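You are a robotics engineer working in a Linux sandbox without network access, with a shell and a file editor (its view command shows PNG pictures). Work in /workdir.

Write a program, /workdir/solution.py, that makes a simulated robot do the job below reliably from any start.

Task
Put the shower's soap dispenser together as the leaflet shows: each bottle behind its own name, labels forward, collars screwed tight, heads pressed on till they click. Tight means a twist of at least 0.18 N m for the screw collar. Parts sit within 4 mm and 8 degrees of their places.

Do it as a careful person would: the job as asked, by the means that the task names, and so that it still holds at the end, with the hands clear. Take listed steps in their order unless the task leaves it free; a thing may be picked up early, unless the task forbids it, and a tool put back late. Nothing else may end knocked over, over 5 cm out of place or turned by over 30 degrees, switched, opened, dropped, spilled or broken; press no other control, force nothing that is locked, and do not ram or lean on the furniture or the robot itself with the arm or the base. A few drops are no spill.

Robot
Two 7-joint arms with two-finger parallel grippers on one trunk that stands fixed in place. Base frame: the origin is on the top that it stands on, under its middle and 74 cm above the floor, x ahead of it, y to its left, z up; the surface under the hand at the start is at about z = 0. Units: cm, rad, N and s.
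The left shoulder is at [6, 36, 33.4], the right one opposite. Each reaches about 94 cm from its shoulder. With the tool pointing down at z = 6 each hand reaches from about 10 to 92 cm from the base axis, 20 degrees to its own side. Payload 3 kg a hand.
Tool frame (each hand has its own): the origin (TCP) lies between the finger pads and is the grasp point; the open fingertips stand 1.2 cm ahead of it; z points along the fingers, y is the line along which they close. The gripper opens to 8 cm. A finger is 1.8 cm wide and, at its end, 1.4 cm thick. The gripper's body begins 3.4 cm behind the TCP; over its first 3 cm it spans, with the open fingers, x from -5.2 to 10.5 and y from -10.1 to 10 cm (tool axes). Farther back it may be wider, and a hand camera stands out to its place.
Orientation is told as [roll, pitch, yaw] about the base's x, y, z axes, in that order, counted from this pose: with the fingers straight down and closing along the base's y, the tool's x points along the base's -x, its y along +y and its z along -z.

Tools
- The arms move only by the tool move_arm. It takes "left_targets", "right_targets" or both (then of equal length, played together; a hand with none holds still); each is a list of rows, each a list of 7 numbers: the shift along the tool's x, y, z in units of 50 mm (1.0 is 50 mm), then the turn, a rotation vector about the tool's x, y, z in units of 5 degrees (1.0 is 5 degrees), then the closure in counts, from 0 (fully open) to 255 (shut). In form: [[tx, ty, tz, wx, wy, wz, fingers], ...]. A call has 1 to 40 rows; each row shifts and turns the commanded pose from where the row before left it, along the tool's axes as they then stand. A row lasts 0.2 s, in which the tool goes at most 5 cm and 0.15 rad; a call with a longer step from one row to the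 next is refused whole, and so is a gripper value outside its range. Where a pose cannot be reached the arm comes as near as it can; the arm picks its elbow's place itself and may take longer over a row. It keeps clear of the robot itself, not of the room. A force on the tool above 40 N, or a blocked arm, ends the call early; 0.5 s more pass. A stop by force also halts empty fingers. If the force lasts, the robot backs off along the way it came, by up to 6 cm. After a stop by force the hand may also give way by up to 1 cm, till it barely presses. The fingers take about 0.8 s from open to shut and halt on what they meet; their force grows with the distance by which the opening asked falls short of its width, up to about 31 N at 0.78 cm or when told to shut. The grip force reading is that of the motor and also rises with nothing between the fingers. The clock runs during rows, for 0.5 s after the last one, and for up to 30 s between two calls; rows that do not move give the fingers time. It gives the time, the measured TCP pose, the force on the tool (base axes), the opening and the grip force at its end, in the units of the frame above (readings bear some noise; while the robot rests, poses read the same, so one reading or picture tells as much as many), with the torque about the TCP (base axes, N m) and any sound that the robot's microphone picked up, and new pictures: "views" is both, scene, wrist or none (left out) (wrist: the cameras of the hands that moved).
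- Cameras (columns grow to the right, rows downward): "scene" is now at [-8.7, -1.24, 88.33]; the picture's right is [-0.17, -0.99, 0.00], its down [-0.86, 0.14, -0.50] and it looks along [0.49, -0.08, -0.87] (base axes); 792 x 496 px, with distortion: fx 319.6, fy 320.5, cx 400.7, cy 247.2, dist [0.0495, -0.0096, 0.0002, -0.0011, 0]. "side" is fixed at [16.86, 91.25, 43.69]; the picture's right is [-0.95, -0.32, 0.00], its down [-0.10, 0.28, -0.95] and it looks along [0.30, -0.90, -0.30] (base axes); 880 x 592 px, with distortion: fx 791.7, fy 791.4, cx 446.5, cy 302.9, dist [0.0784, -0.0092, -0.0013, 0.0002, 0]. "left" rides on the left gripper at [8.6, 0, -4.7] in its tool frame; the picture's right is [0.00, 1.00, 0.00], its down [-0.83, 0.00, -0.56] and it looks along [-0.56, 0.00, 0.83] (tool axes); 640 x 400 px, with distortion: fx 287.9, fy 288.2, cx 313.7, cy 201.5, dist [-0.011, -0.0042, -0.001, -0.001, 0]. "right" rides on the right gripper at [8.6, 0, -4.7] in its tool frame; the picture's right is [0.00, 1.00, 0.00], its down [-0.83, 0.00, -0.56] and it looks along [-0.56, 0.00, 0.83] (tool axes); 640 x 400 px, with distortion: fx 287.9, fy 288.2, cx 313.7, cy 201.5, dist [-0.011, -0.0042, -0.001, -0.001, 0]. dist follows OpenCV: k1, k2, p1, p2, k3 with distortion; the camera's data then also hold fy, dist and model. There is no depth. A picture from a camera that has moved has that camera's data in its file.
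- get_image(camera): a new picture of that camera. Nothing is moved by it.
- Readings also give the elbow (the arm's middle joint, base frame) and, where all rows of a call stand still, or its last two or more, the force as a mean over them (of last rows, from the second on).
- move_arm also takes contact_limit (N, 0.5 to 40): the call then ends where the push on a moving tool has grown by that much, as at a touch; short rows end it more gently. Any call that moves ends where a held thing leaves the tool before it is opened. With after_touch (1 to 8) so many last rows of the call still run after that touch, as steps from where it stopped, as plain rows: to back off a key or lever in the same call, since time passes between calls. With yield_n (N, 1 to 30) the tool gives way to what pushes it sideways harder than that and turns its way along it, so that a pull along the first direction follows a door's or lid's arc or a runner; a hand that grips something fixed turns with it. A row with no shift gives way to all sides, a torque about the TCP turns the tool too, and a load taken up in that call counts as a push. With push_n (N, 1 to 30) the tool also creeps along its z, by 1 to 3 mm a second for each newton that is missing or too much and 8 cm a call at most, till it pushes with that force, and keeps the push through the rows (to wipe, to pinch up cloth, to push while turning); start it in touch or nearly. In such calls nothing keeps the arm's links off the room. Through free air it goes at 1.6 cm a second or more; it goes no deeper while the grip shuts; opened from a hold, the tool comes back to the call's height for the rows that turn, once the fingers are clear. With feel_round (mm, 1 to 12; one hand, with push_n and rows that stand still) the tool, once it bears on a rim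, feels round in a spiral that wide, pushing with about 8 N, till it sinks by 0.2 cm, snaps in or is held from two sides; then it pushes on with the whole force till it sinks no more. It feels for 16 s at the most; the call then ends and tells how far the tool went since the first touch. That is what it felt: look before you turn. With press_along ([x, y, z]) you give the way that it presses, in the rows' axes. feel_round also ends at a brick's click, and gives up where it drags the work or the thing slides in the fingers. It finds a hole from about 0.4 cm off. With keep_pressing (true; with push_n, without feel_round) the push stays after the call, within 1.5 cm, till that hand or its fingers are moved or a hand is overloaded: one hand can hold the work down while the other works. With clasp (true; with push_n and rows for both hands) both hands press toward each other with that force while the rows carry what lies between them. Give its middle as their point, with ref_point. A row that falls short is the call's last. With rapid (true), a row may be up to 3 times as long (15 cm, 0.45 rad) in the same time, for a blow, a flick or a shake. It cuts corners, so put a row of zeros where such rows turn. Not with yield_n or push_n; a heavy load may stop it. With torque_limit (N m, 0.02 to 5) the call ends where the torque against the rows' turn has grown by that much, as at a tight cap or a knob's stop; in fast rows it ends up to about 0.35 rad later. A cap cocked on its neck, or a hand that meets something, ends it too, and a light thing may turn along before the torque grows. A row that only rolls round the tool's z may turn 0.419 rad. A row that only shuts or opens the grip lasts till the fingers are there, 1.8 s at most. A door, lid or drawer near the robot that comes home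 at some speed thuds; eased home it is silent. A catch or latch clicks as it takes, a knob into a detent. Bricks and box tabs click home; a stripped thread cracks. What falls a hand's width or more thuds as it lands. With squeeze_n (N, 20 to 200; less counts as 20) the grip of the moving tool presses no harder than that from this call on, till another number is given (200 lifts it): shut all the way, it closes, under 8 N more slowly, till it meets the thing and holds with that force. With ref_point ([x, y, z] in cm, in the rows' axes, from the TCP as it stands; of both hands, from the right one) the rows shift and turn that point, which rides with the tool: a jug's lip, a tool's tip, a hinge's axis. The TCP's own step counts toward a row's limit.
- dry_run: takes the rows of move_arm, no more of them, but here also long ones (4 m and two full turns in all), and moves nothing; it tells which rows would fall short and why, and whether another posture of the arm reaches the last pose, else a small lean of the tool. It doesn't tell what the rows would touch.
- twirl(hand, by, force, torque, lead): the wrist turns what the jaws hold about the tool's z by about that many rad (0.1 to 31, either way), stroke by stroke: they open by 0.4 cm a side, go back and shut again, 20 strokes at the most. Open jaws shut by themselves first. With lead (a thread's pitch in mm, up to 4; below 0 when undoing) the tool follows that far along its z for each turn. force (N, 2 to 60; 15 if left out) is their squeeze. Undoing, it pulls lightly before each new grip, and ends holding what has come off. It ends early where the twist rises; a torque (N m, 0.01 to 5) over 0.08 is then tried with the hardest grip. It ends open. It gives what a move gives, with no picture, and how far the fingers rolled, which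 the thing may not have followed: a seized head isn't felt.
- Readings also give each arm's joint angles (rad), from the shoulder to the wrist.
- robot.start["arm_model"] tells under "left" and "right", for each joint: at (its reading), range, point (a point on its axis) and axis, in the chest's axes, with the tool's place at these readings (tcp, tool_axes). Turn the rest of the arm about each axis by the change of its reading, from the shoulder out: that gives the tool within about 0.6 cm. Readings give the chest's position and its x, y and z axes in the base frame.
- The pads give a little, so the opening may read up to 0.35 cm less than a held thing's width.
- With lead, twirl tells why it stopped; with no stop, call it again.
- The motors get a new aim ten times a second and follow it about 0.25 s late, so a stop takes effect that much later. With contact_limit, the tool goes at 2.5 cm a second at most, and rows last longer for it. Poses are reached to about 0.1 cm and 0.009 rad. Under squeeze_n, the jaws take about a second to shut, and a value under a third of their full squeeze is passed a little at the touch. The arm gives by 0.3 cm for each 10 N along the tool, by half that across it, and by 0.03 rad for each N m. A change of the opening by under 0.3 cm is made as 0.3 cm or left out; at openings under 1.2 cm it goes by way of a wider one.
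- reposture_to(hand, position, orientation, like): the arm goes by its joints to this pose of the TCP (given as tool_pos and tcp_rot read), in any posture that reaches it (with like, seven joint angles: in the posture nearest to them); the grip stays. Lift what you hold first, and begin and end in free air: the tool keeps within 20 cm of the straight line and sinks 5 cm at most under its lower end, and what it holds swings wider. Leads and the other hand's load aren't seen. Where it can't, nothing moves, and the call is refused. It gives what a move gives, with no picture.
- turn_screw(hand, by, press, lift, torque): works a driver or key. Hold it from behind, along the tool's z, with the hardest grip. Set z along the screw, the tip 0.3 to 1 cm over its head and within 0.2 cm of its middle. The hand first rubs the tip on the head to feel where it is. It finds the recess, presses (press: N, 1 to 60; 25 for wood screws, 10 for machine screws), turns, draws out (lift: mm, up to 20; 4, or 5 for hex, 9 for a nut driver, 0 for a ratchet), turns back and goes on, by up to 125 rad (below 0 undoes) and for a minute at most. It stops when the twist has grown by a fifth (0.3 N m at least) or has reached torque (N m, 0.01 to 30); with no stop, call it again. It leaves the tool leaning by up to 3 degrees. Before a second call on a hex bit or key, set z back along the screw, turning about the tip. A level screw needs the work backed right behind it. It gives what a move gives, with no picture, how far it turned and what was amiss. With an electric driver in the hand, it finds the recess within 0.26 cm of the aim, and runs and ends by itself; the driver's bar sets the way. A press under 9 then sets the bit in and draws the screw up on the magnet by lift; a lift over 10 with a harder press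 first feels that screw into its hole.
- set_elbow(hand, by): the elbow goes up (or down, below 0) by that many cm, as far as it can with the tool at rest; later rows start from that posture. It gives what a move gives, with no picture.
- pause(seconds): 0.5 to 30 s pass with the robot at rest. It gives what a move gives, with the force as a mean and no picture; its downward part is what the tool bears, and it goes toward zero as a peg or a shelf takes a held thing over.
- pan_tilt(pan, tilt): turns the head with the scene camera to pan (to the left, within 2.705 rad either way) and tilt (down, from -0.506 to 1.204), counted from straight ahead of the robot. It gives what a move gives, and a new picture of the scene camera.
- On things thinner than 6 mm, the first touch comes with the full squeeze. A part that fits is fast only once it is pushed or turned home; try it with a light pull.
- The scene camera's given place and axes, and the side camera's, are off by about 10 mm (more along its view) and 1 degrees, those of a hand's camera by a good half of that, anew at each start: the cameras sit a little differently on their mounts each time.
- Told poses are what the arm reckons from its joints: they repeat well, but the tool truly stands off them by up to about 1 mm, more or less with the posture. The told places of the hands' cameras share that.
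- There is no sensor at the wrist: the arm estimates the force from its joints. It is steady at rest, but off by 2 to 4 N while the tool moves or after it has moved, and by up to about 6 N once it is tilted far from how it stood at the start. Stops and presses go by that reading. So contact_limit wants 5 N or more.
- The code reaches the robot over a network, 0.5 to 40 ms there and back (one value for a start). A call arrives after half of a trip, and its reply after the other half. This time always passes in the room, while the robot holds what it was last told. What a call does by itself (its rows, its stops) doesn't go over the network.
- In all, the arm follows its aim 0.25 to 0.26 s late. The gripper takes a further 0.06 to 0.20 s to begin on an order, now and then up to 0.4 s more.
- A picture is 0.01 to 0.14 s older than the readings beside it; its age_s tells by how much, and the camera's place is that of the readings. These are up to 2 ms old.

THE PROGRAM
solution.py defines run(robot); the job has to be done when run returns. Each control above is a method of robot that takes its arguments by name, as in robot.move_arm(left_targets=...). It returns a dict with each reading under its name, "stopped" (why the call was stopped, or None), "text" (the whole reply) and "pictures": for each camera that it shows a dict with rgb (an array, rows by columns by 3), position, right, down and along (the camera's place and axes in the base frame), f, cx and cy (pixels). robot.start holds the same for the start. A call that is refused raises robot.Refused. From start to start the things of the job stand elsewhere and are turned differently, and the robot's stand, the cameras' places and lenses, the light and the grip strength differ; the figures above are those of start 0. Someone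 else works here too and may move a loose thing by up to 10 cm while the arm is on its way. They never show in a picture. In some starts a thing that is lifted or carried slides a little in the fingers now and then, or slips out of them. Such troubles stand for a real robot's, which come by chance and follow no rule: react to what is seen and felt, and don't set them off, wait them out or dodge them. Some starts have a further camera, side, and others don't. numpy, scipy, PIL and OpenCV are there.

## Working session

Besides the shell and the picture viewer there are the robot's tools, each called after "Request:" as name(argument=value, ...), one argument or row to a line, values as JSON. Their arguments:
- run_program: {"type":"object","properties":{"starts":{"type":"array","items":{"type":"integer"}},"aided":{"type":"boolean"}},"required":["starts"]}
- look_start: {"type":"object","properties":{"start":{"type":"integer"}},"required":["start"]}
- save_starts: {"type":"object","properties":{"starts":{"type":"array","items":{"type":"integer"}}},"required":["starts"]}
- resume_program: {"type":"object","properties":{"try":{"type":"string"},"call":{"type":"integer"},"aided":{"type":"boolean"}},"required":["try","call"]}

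Start 0 reads:
time_s: 0.0
left_tool_pos: [56.8, 5.75, 33.59]
left_tcp_rot: [0.0, 0.0, 0.002]
left_contact_force: [0.0, 0.0, 0.0]
left_torque: [0.0, 0.0, 0.0]
left_width: 8.01
left_grip_force: 0.0
left_joint angles: [0.468, 0.127, 0.073, 1.895, -0.01, 1.119, 0.545]
left_elbow: [16.6, 30.01, 63.69]
right_tool_pos: [43.56, -35.18, 32.69]
right_tcp_rot: [0.0, 0.0, 0.0]
right_contact_force: [0.0, 0.0, 0.0]
right_torque: [0.0, 0.0, 0.0]
right_width: 8.01
right_grip_force: 0.0
right_joint angles: [0.017, -0.527, 0.003, 2.606, 0.002, 1.063, 0.021]
right_elbow: [-2.8, -36.11, 64.92]
chest position: [0.01, -0.01, 33.4]
chest axes: [[1.0, 0.0004, 0.0], [-0.0004, 1.0, 0.0], [0.0, 0.0, 1.0]]
head pan, tilt: [-0.168, 1.049]
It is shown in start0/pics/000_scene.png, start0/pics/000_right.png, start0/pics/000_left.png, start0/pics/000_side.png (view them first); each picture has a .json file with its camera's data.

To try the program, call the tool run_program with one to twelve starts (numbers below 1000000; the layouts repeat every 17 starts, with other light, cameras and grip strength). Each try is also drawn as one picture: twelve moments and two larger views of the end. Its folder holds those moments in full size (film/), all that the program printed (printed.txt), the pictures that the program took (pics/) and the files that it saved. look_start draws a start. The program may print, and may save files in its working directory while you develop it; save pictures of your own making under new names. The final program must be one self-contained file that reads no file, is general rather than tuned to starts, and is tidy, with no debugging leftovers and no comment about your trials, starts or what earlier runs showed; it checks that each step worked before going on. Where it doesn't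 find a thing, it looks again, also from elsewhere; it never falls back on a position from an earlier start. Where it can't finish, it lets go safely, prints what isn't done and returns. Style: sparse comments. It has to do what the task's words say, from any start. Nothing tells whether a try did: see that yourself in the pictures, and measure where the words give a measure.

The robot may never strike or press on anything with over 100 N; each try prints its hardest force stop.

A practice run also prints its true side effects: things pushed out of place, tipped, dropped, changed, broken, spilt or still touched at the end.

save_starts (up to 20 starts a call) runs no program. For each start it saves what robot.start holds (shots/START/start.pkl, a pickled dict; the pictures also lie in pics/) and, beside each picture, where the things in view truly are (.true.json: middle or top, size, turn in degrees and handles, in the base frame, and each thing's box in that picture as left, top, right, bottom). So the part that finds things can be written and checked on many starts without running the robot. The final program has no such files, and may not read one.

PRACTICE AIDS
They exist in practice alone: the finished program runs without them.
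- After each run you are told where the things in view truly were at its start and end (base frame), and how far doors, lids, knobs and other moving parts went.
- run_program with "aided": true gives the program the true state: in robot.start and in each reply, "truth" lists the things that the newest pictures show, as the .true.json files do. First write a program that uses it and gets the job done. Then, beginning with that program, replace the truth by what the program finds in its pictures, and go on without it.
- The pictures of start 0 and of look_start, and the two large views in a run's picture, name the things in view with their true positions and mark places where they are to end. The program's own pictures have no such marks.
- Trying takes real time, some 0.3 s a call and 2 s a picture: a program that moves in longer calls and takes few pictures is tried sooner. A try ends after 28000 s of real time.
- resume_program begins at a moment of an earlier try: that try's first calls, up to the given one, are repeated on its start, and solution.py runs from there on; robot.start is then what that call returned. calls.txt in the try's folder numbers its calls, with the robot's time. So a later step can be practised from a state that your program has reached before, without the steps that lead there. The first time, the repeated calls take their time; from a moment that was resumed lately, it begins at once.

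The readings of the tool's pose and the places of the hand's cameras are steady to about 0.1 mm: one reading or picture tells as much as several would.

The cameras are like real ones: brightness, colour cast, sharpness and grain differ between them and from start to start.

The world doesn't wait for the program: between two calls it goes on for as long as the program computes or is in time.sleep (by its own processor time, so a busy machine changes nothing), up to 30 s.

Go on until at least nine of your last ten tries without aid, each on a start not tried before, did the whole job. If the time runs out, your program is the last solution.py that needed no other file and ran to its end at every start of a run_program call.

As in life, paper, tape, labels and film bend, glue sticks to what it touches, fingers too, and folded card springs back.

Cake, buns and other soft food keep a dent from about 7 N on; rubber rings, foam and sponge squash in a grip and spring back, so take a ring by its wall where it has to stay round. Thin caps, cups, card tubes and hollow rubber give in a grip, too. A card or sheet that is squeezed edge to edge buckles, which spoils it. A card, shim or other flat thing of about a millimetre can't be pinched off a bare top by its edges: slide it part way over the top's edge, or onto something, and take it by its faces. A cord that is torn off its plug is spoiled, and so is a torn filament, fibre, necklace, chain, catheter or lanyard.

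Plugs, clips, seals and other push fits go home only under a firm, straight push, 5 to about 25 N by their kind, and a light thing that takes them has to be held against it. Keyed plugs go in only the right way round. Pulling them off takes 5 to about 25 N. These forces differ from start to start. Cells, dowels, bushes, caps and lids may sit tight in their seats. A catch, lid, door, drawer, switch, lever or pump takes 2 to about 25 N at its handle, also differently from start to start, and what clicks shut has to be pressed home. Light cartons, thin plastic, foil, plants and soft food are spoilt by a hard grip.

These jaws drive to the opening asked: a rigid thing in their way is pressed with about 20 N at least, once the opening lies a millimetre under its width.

```bash
cd /workdir; ls -laR . | head -50; cat start0/pics/*.json; nproc; free -g; python3 -V; pip list 2>/dev/null
```

```text
.:
total 16
drwxr-xr-x  4 agent agent 4096 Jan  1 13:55 .
drwxr-xr-x 22 root  root  4096 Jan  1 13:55 ..
drwxr-xr-x  2 agent agent 4096 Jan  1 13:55 pics
drwxr-xr-x  3 agent agent 4096 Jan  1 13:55 start0

./pics:
total 8
drwxr-xr-x 2 agent agent 4096 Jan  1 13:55 .
drwxr-xr-x 4 agent agent 4096 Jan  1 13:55 ..

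./start0:
total 12
drwxr-xr-x 3 agent agent 4096 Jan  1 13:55 .
drwxr-xr-x 4 agent agent 4096 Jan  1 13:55 ..
drwxr-xr-x 2 agent agent 4096 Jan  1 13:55 pics

./start0/pics:
total 1876
drwxr-xr-x 2 agent agent   4096 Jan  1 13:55 .
drwxr-xr-x 3 agent agent   4096 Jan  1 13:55 ..
-rw-r--r-- 1 agent agent    267 Jan  1  1970 000_left.json
-rw-r--r-- 1 agent agent 354426 Jan  1  1970 000_left.png
-rw-r--r-- 1 agent agent    270 Jan  1  1970 000_right.json
-rw-r--r-- 1 agent agent 313609 Jan  1  1970 000_right.png
-rw-r--r-- 1 agent agent    274 Jan  1  1970 000_scene.json
-rw-r--r-- 1 agent agent 489103 Jan  1  1970 000_scene.png
-rw-r--r-- 1 agent agent    274 Jan  1  1970 000_side.json
-rw-r--r-- 1 agent agent 730639 Jan  1  1970 000_side.png
{"position": [48.24, 5.78, 38.43], "right": [-0.0027, 1.0, 0.0014], "down": [0.827, 0.0014, 0.5622], "along": [0.5622, 0.0027, -0.827], "f": 287.9, "cx": 313.7, "cy": 201.5, "fy": 288.2, "dist": [-0.011, -0.0042, -0.001, -0.001, 0], "model": "radial", "age_s": 0.047}{"position": [34.97, -35.16, 37.51], "right": [-0.002, 1.0, 0.0014], "down": [0.8274, 0.0009, 0.5617], "along": [0.5617, 0.0022, -0.8274], "f": 287.9, "cx": 313.7, "cy": 201.5, "fy": 288.2, "dist": [-0.011, -0.0042, -0.001, -0.001, 0], "model": "radial", "age_s": 0.051}{"position": [-8.7, -1.24, 88.33], "right": [-0.1661, -0.9861, 0.0], "down": [-0.8552, 0.1441, -0.4978], "along": [0.4909, -0.0827, -0.8673], "f": 319.6, "cx": 400.7, "cy": 247.2, "fy": 320.5, "dist": [0.0495, -0.0096, 0.0002, -0.0011, 0], "model": "radial", "age_s": 0.029}{"position": [16.86, 91.25, 43.69], "right": [-0.9481, -0.3179, 0.0], "down": [-0.0953, 0.2842, -0.954], "along": [0.3033, -0.9045, -0.2998], "f": 791.7, "cx": 446.5, "cy": 302.9, "fy": 791.4, "dist": [0.0784, -0.0092, -0.0013, 0.0002, 0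], "model": "radial", "age_s": 0.026}2
               total        used        free      shared  buff/cache   available
Mem:               3           0           3           0           0           3
Swap:              0           0           0
Python 3.13.15
```

View /workdir/start0/pics/000_scene.png

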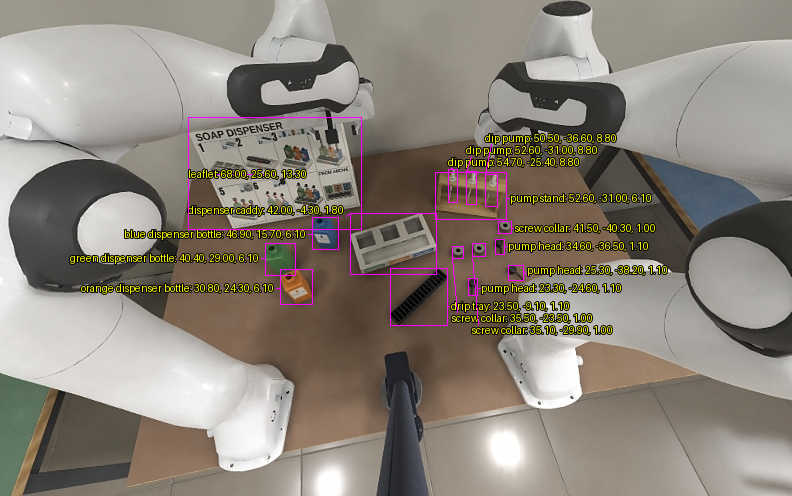

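View /workdir/start0/pics/000_right.png

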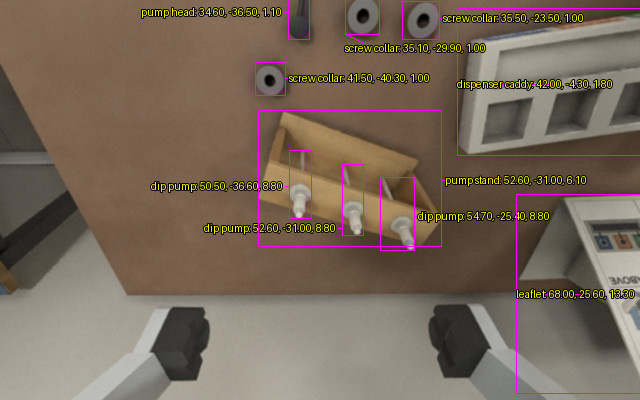

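View /workdir/start0/pics/000_left.png

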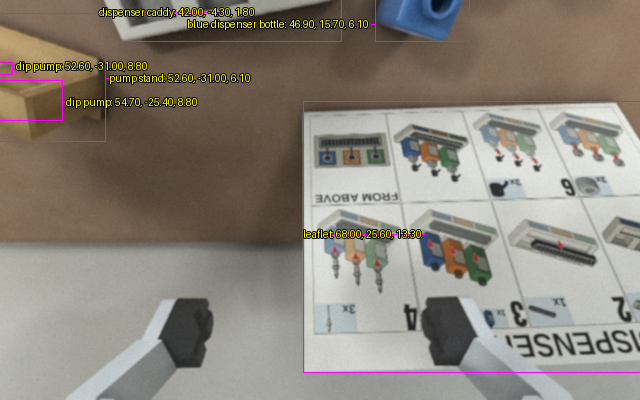

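View /workdir/start0/pics/000_side.png

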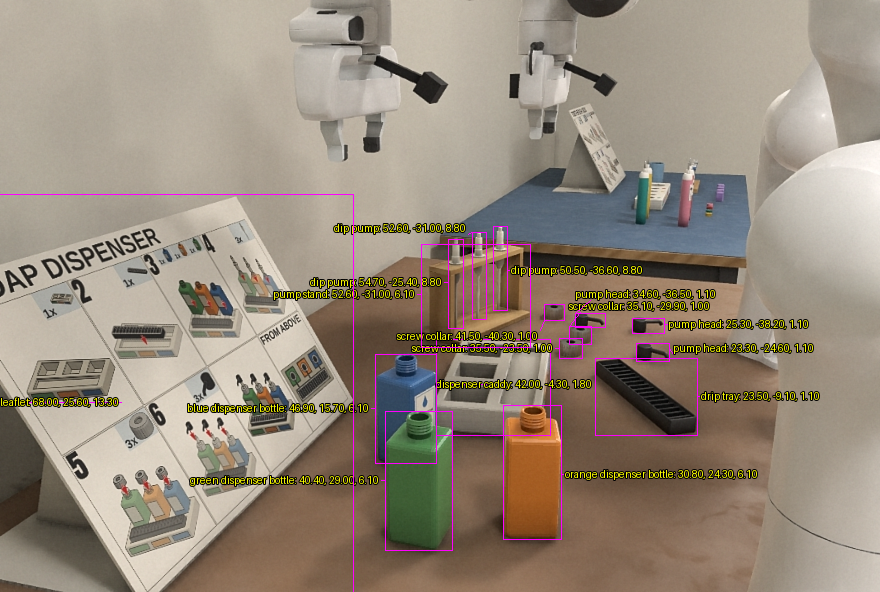

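Request:
save_starts(
  starts=[0,1,2,3,4,5,6,7,8,9,10,11,12,13,14,15,16],
)

```text
shots/0: start.pkl, pics/000_scene.true.json, pics/000_right.true.json, pics/000_left.true.json, pics/000_side.true.json
shots/1: start.pkl, pics/000_scene.true.json, pics/000_right.true.json, pics/000_left.true.json, pics/000_side.true.json
shots/2: start.pkl, pics/000_scene.true.json, pics/000_right.true.json, pics/000_left.true.json, pics/000_side.true.json
shots/3: start.pkl, pics/000_scene.true.json, pics/000_right.true.json, pics/000_left.true.json, pics/000_side.true.json
shots/4: start.pkl, pics/000_scene.true.json, pics/000_right.true.json, pics/000_left.true.json, pics/000_side.true.json
shots/5: start.pkl, pics/000_scene.true.json, pics/000_right.true.json, pics/000_left.true.json, pics/000_side.true.json
shots/6: start.pkl, pics/000_scene.true.json, pics/000_right.true.json, pics/000_left.true.json, pics/000_side.true.json
shots/7: start.pkl, pics/000_scene.true.json, pics/000_right.true.json, pics/000_left.true.json, pics/000_side.true.json
shots/8: start.pkl, pics/000_scene.true.json, pics/000_right.true.json, pics/000_left.true.json, pics/000_side.true.json
shots/9: start.pkl, pics/000_scene.true.json, pics/000_right.true.json, pics/000_left.true.json, pics/000_side.true.json
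shots/10: start.pkl, pics/000_scene.true.json, pics/000_right.true.json, pics/000_left.true.json, pics/000_side.true.json
shots/11: start.pkl, pics/000_scene.true.json, pics/000_right.true.json, pics/000_left.true.json, pics/000_side.true.json
shots/12: start.pkl, pics/000_scene.true.json, pics/000_right.true.json, pics/000_left.true.json, pics/000_side.true.json
shots/13: start.pkl, pics/000_scene.true.json, pics/000_right.true.json, pics/000_left.true.json, pics/000_side.true.json
shots/14: start.pkl, pics/000_scene.true.json, pics/000_right.true.json, pics/000_left.true.json, pics/000_side.true.json
shots/15: start.pkl, pics/000_scene.true.json, pics/000_right.true.json, pics/000_left.true.json, pics/000_side.true.json
shots/16: start.pkl, pics/000_scene.true.json, pics/000_right.true.json, pics/000_left.true.json, pics/000_side.true.json
```

```bash
cd /workdir; ls -R shots/0; cat shots/0/pics/000_scene.true.json; echo; python3 -c "
import pickle
s=pickle.load(open('shots/0/start.pkl','rb'))
for k,v in s.items():
    if k=='pictures':
        for c,p in v.items(): print(c,{kk:(vv if kk!='rgb' else vv.shape) for kk,vv in p.items()})
    else: print(k,repr(v))
import numpy,scipy,cv2,PIL
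print(numpy.__version__,scipy.__version__,cv2.__version__,PIL.__version__)
"
```

```text
shots/0:
pics
start.pkl

shots/0/pics:
000_left.json
000_left.png
000_left.true.json
000_right.json
000_right.png
000_right.true.json
000_scene.json
000_scene.png
000_scene.true.json
000_side.json
000_side.png
000_side.true.json
{"time_s": 0.0, "things": [{"name": "dispenser caddy", "centre": [42.0, -4.3, 1.8], "size": [24.0, 13.0, 3.6], "yaw": -81.0, "tilt": 0, "foot_top_z": [0.0, 3.6], "box": [350, 213, 436, 274]}, {"name": "drip tray", "centre": [23.5, -9.1, 1.1], "size": [20.0, 3.8, 2.1], "yaw": -56.0, "tilt": 0, "foot_top_z": [0.0, 2.1], "box": [390, 268, 447, 325]}, {"name": "green dispenser bottle", "centre": [40.4, 29.0, 6.1], "size": [5.0, 5.0, 12.2], "yaw": 90.0, "tilt": 0, "foot_top_z": [0.0, 12.2], "box": [265, 243, 295, 275]}, {"name": "dip pump", "centre": [54.7, -25.4, 8.8], "size": [2.3, 2.3, 14.8], "yaw": -110.0, "tilt": 0, "foot_top_z": [1.4, 16.2], "box": [448, 169, 457, 202]}, {"name": "orange dispenser bottle", "centre": [30.8, 24.3, 6.1], "size": [5.0, 5.0, 12.2], "yaw": -74.0, "tilt": 0, "foot_top_z": [0.0, 12.2], "box": [280, 269, 312, 304]}, {"name": "dip pump", "centre": [52.6, -31.0, 8.8], "size": [2.3, 2.3, 14.8], "yaw": -110.0, "tilt": 0, "foot_top_z": [1.4, 16.2], "box": [466, 171, 476, 204]}, {"name": "blue dispenser bottle", "centre": [46.9, 15.7, 6.1], "size": [5.0, 5.0, 12.2], "yaw": -105.0, "tilt": 0, "foot_top_z": [0.0, 12.2], "box": [312, 217, 338, 249]}, {"name": "dip pump", "centre": [50.5, -36.6, 8.8], "size": [2.3, 2.3, 14.8], "yaw": -110.0, "tilt": 0, "foot_top_z": [1.4, 16.2], "box": [485, 174, 497, 206]}, {"name": "screw collar", "centre": [35.5, -23.5, 1.0], "size": [3.4, 3.4, 1.9], "yaw": 98.0, "tilt": 0, "foot_top_z": [0.0, 1.9], "box":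 [452, 246, 463, 258]}, {"name": "pump head", "centre": [23.3, -24.6, 1.1], "size": [2.2, 5.2, 2.1], "yaw": -113.0, "tilt": 0, "foot_top_z": [0.0, 2.1], "box": [468, 278, 477, 295]}, {"name": "screw collar", "centre": [35.1, -29.9, 1.0], "size": [3.4, 3.4, 1.9], "yaw": 73.0, "tilt": 0, "foot_top_z": [0.0, 1.9], "box": [472, 243, 485, 256]}, {"name": "pump head", "centre": [34.6, -36.5, 1.1], "size": [2.2, 5.2, 2.1], "yaw": -100.0, "tilt": 0, "foot_top_z": [0.0, 2.1], "box": [495, 239, 504, 254]}, {"name": "screw collar", "centre": [41.5, -40.3, 1.0], "size": [3.4, 3.4, 1.9], "yaw": 88.0, "tilt": 0, "foot_top_z": [0.0, 1.9], "box": [498, 221, 511, 233]}, {"name": "pump head", "centre": [25.3, -38.2, 1.1], "size": [2.2, 5.2, 2.1], "yaw": -62.0, "tilt": 0, "foot_top_z": [0.0, 2.1], "box": [508, 265, 523, 280]}, {"name": "pump stand", "centre": [52.6, -31.0, 6.1], "size": [20.0, 8.0, 12.2], "yaw": -110.0, "tilt": 0, "foot_top_z": [0.0, 12.2], "box": [435, 172, 506, 219]}, {"name": "leaflet", "centre": [68.0, 25.6, 13.3], "size": [42.0, 19.3, 26.5], "yaw": -88.0, "tilt": 0, "foot_top_z": [0.0, 26.5], "box": [188, 117, 361, 229]}]}
stopped None
text 'time_s: 0.0\nleft_tool_pos: [56.8, 5.75, 33.59]\nleft_tcp_rot: [0.0, 0.0, 0.002]\nleft_contact_force: [0.0, 0.0, 0.0]\nleft_torque: [0.0, 0.0, 0.0]\nleft_width: 8.01\nleft_grip_force: 0.0\nleft_joint angles: [0.468, 0.127, 0.073, 1.895, -0.01, 1.119, 0.545]\nleft_elbow: [16.6, 30.01, 63.69]\nright_tool_pos: [43.56, -35.18, 32.69]\nright_tcp_rot: [0.0, 0.0, 0.0]\nright_contact_force: [0.0, 0.0, 0.0]\nright_torque: [0.0, 0.0, 0.0]\nright_width: 8.01\nright_grip_force: 0.0\nright_joint angles: [0.017, -0.527, 0.003, 2.606, 0.002, 1.063, 0.021]\nright_elbow: [-2.8, -36.11, 64.92]\nchest position: [0.01, -0.01, 33.4]\nchest axes: [[1.0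, 0.0004, 0.0], [-0.0004, 1.0, 0.0], [0.0, 0.0, 1.0]]\nhead pan, tilt: [-0.168, 1.049]'
time_s 0.0
left_tool_pos [56.8, 5.75, 33.59]
left_tcp_rot [0.0, 0.0, 0.002]
left_contact_force [0.0, 0.0, 0.0]
left_torque [0.0, 0.0, 0.0]
left_width 8.01
left_grip_force 0.0
left_joint angles [0.468, 0.127, 0.073, 1.895, -0.01, 1.119, 0.545]
left_elbow [16.6, 30.01, 63.69]
right_tool_pos [43.56, -35.18, 32.69]
right_tcp_rot [0.0, 0.0, 0.0]
right_contact_force [0.0, 0.0, 0.0]
right_torque [0.0, 0.0, 0.0]
right_width 8.01
right_grip_force 0.0
right_joint angles [0.017, -0.527, 0.003, 2.606, 0.002, 1.063, 0.021]
right_elbow [-2.8, -36.11, 64.92]
chest position [0.01, -0.01, 33.4]
chest axes [[1.0, 0.0004, 0.0], [-0.0004, 1.0, 0.0], [0.0, 0.0, 1.0]]
head pan, tilt [-0.168, 1.049]
scene {'position': array([-8.7 , -1.24, 88.33]), 'right': array([-0.1661, -0.9861,  0.    ]), 'down': array([-0.8552,  0.1441, -0.4978]), 'along': array([ 0.4909, -0.0827, -0.8673]), 'f': 319.6, 'cx': 400.7, 'cy': 247.2, 'fy': 320.5, 'dist': array([ 0.0495, -0.0096,  0.0002, -0.0011,  0.    ]), 'model': 'radial', 'age_s': 0.029, 'rgb': (496, 792, 3)}
right {'position': array([ 34.97, -35.16,  37.51]), 'right': array([-0.002 ,  1.    ,  0.0014]), 'down': array([0.8274, 0.0009, 0.5617]), 'along': array([ 0.5617,  0.0022, -0.8274]), 'f': 287.9, 'cx': 313.7, 'cy': 201.5, 'fy': 288.2, 'dist': array([-0.011 , -0.0042, -0.001 , -0.001 ,  0.    ]), 'model': 'radial', 'age_s': 0.051, 'rgb': (400, 640, 3)}
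left {'position': array([48.24,  5.78, 38.43]), 'right': array([-0.0027,  1.    ,  0.0014]), 'down': array([0.827 , 0.0014, 0.5622]), 'along': array([ 0.5622,  0.0027, -0.827 ]), 'f': 287.9, 'cx': 313.7, 'cy': 201.5, 'fy': 288.2, 'dist': array([-0.011 , -0.0042, -0.001 , -0.001 ,  0.    ]), 'model': 'radial', 'age_s': 0.047, 'rgb': (400, 640, 3)}
side {'position': array([16.86, 91.25, 43.69]), 'right': array([-0.9481, -0.3179,  0.    ]), 'down': array([-0.0953,  0.2842, -0.954 ]), 'along': array([ 0.3033, -0.9045, -0.2998]), 'f': 791.7, 'cx': 446.5, 'cy': 302.9, 'fy': 791.4, 'dist': array([ 0.0784, -0.0092, -0.0013,  0.0002,  0.    ]), 'model': 'radial', 'age_s': 0.026, 'rgb': (592, 880, 3)}
arm_model {'left': {'at': [0.4681, 0.12793, 0.07243, 1.89613, -0.0103, 1.11806, 0.54507], 'range': [[-2.86234, 2.86234], [-1.72788, 1.72788], [-2.86234, 2.86234], [0.10472, 3.03687], [-2.86234, 2.86234], [-0.57596, 3.12414], [-3.64774, 2.07694]], 'point': [[6.0, 36.0, 0.0], [6.0, 36.0, 0.0], [9.6, 34.18, 31.35], [16.61, 29.96, 30.3], [49.28, 10.28, 20.91], [49.28, 10.28, 20.91], [56.8, 5.72, 10.2]], 'axis': [[0.0, 0.0, -1.0], [0.4512, 0.8924, 0.0], [-0.1139, 0.0576, -0.9918], [0.5141, 0.8577, -0.0092], [-0.7691, 0.4658, 0.4377], [0.518, 0.8554, 0.0], [0.0002, -0.0001, 1.0]], 'slides': [False, False, False, False, False, False, False], 'tcp': [56.8, 5.73, 0.2], 'tool_axes': [[-1.0, -0.0006, 0.0002], [-0.0006, 1.0, 0.0001], [-0.0002, 0.0001, -1.0]]}, 'right': {'at': [0.01798, -0.52796, 0.00349, 2.6063, 0.00175, 1.06378, 0.02007], 'range': [[-2.86234, 2.86234], [-1.72788, 1.72788], [-2.86234, 2.86234], [0.10472, 3.03687], [-2.86234, 2.86234], [-0.57596, 3.12414], [-3.64774, 2.07694]], 'point': [[6.0, -36.0, 0.0], [6.0, -36.0, 0.0], [-9.92, -36.29, 27.3], [-2.79, -36.13, 31.46], [34.77,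 -35.36, 20.0], [34.77, -35.36, 20.0], [43.56, -35.19, 9.3]], 'axis': [[0.0, 0.0, 1.0], [-0.018, 0.9998, 0.0], [-0.5037, -0.0091, 0.8639], [-0.021, 0.9998, -0.0017], [0.8738, 0.0175, -0.4861], [-0.0201, 0.9998, -0.0002], [-0.0005, -0.0002, -1.0]], 'slides': [False, False, False, False, False, False, False], 'tcp': [43.56, -35.19, -0.7], 'tool_axes': [[-1.0, 0.0, 0.0005], [0.0, 1.0, -0.0002], [-0.0005, -0.0002, -1.0]]}}
2.3.5 1.16.1 4.12.0 12.3.0
```

Request:
look_start(
  start=1,
)

```text
time_s: 0.0
left_tool_pos: [64.15, 20.38, 31.19]
left_tcp_rot: [0.0, 0.0, 0.0]
left_contact_force: [0.0, 0.0, 0.0]
left_torque: [0.0, 0.0, 0.0]
left_width: 8.0
left_grip_force: 0.0
left_joint angles: [0.175, 0.18, 0.094, 1.89, -0.019, 1.072, 0.276]
left_elbow: [19.38, 32.92, 63.0]
right_tool_pos: [52.65, -28.56, 37.45]
right_tcp_rot: [0.0, -0.002, 0.0]
right_contact_force: [0.0, 0.0, 0.0]
right_torque: [0.0, 0.0, 0.0]
right_width: 8.0
right_grip_force: 0.1
right_joint angles: [0.079, -0.258, 0.073, 2.243, 0.021, 1.155, 0.141]
right_elbow: [5.82, -35.39, 66.1]
chest position: [-0.01, 0.01, 33.4]
chest axes: [[1.0, 0.0, 0.0], [0.0, 1.0, 0.0], [0.0, 0.0, 1.0]]
head pan, tilt: [0.115, 1.072]
pictures: runs/002_start1/pics/000_scene.png, runs/002_start1/pics/000_right.png, runs/002_start1/pics/000_left.png, runs/002_start1/pics/000_side.png
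```

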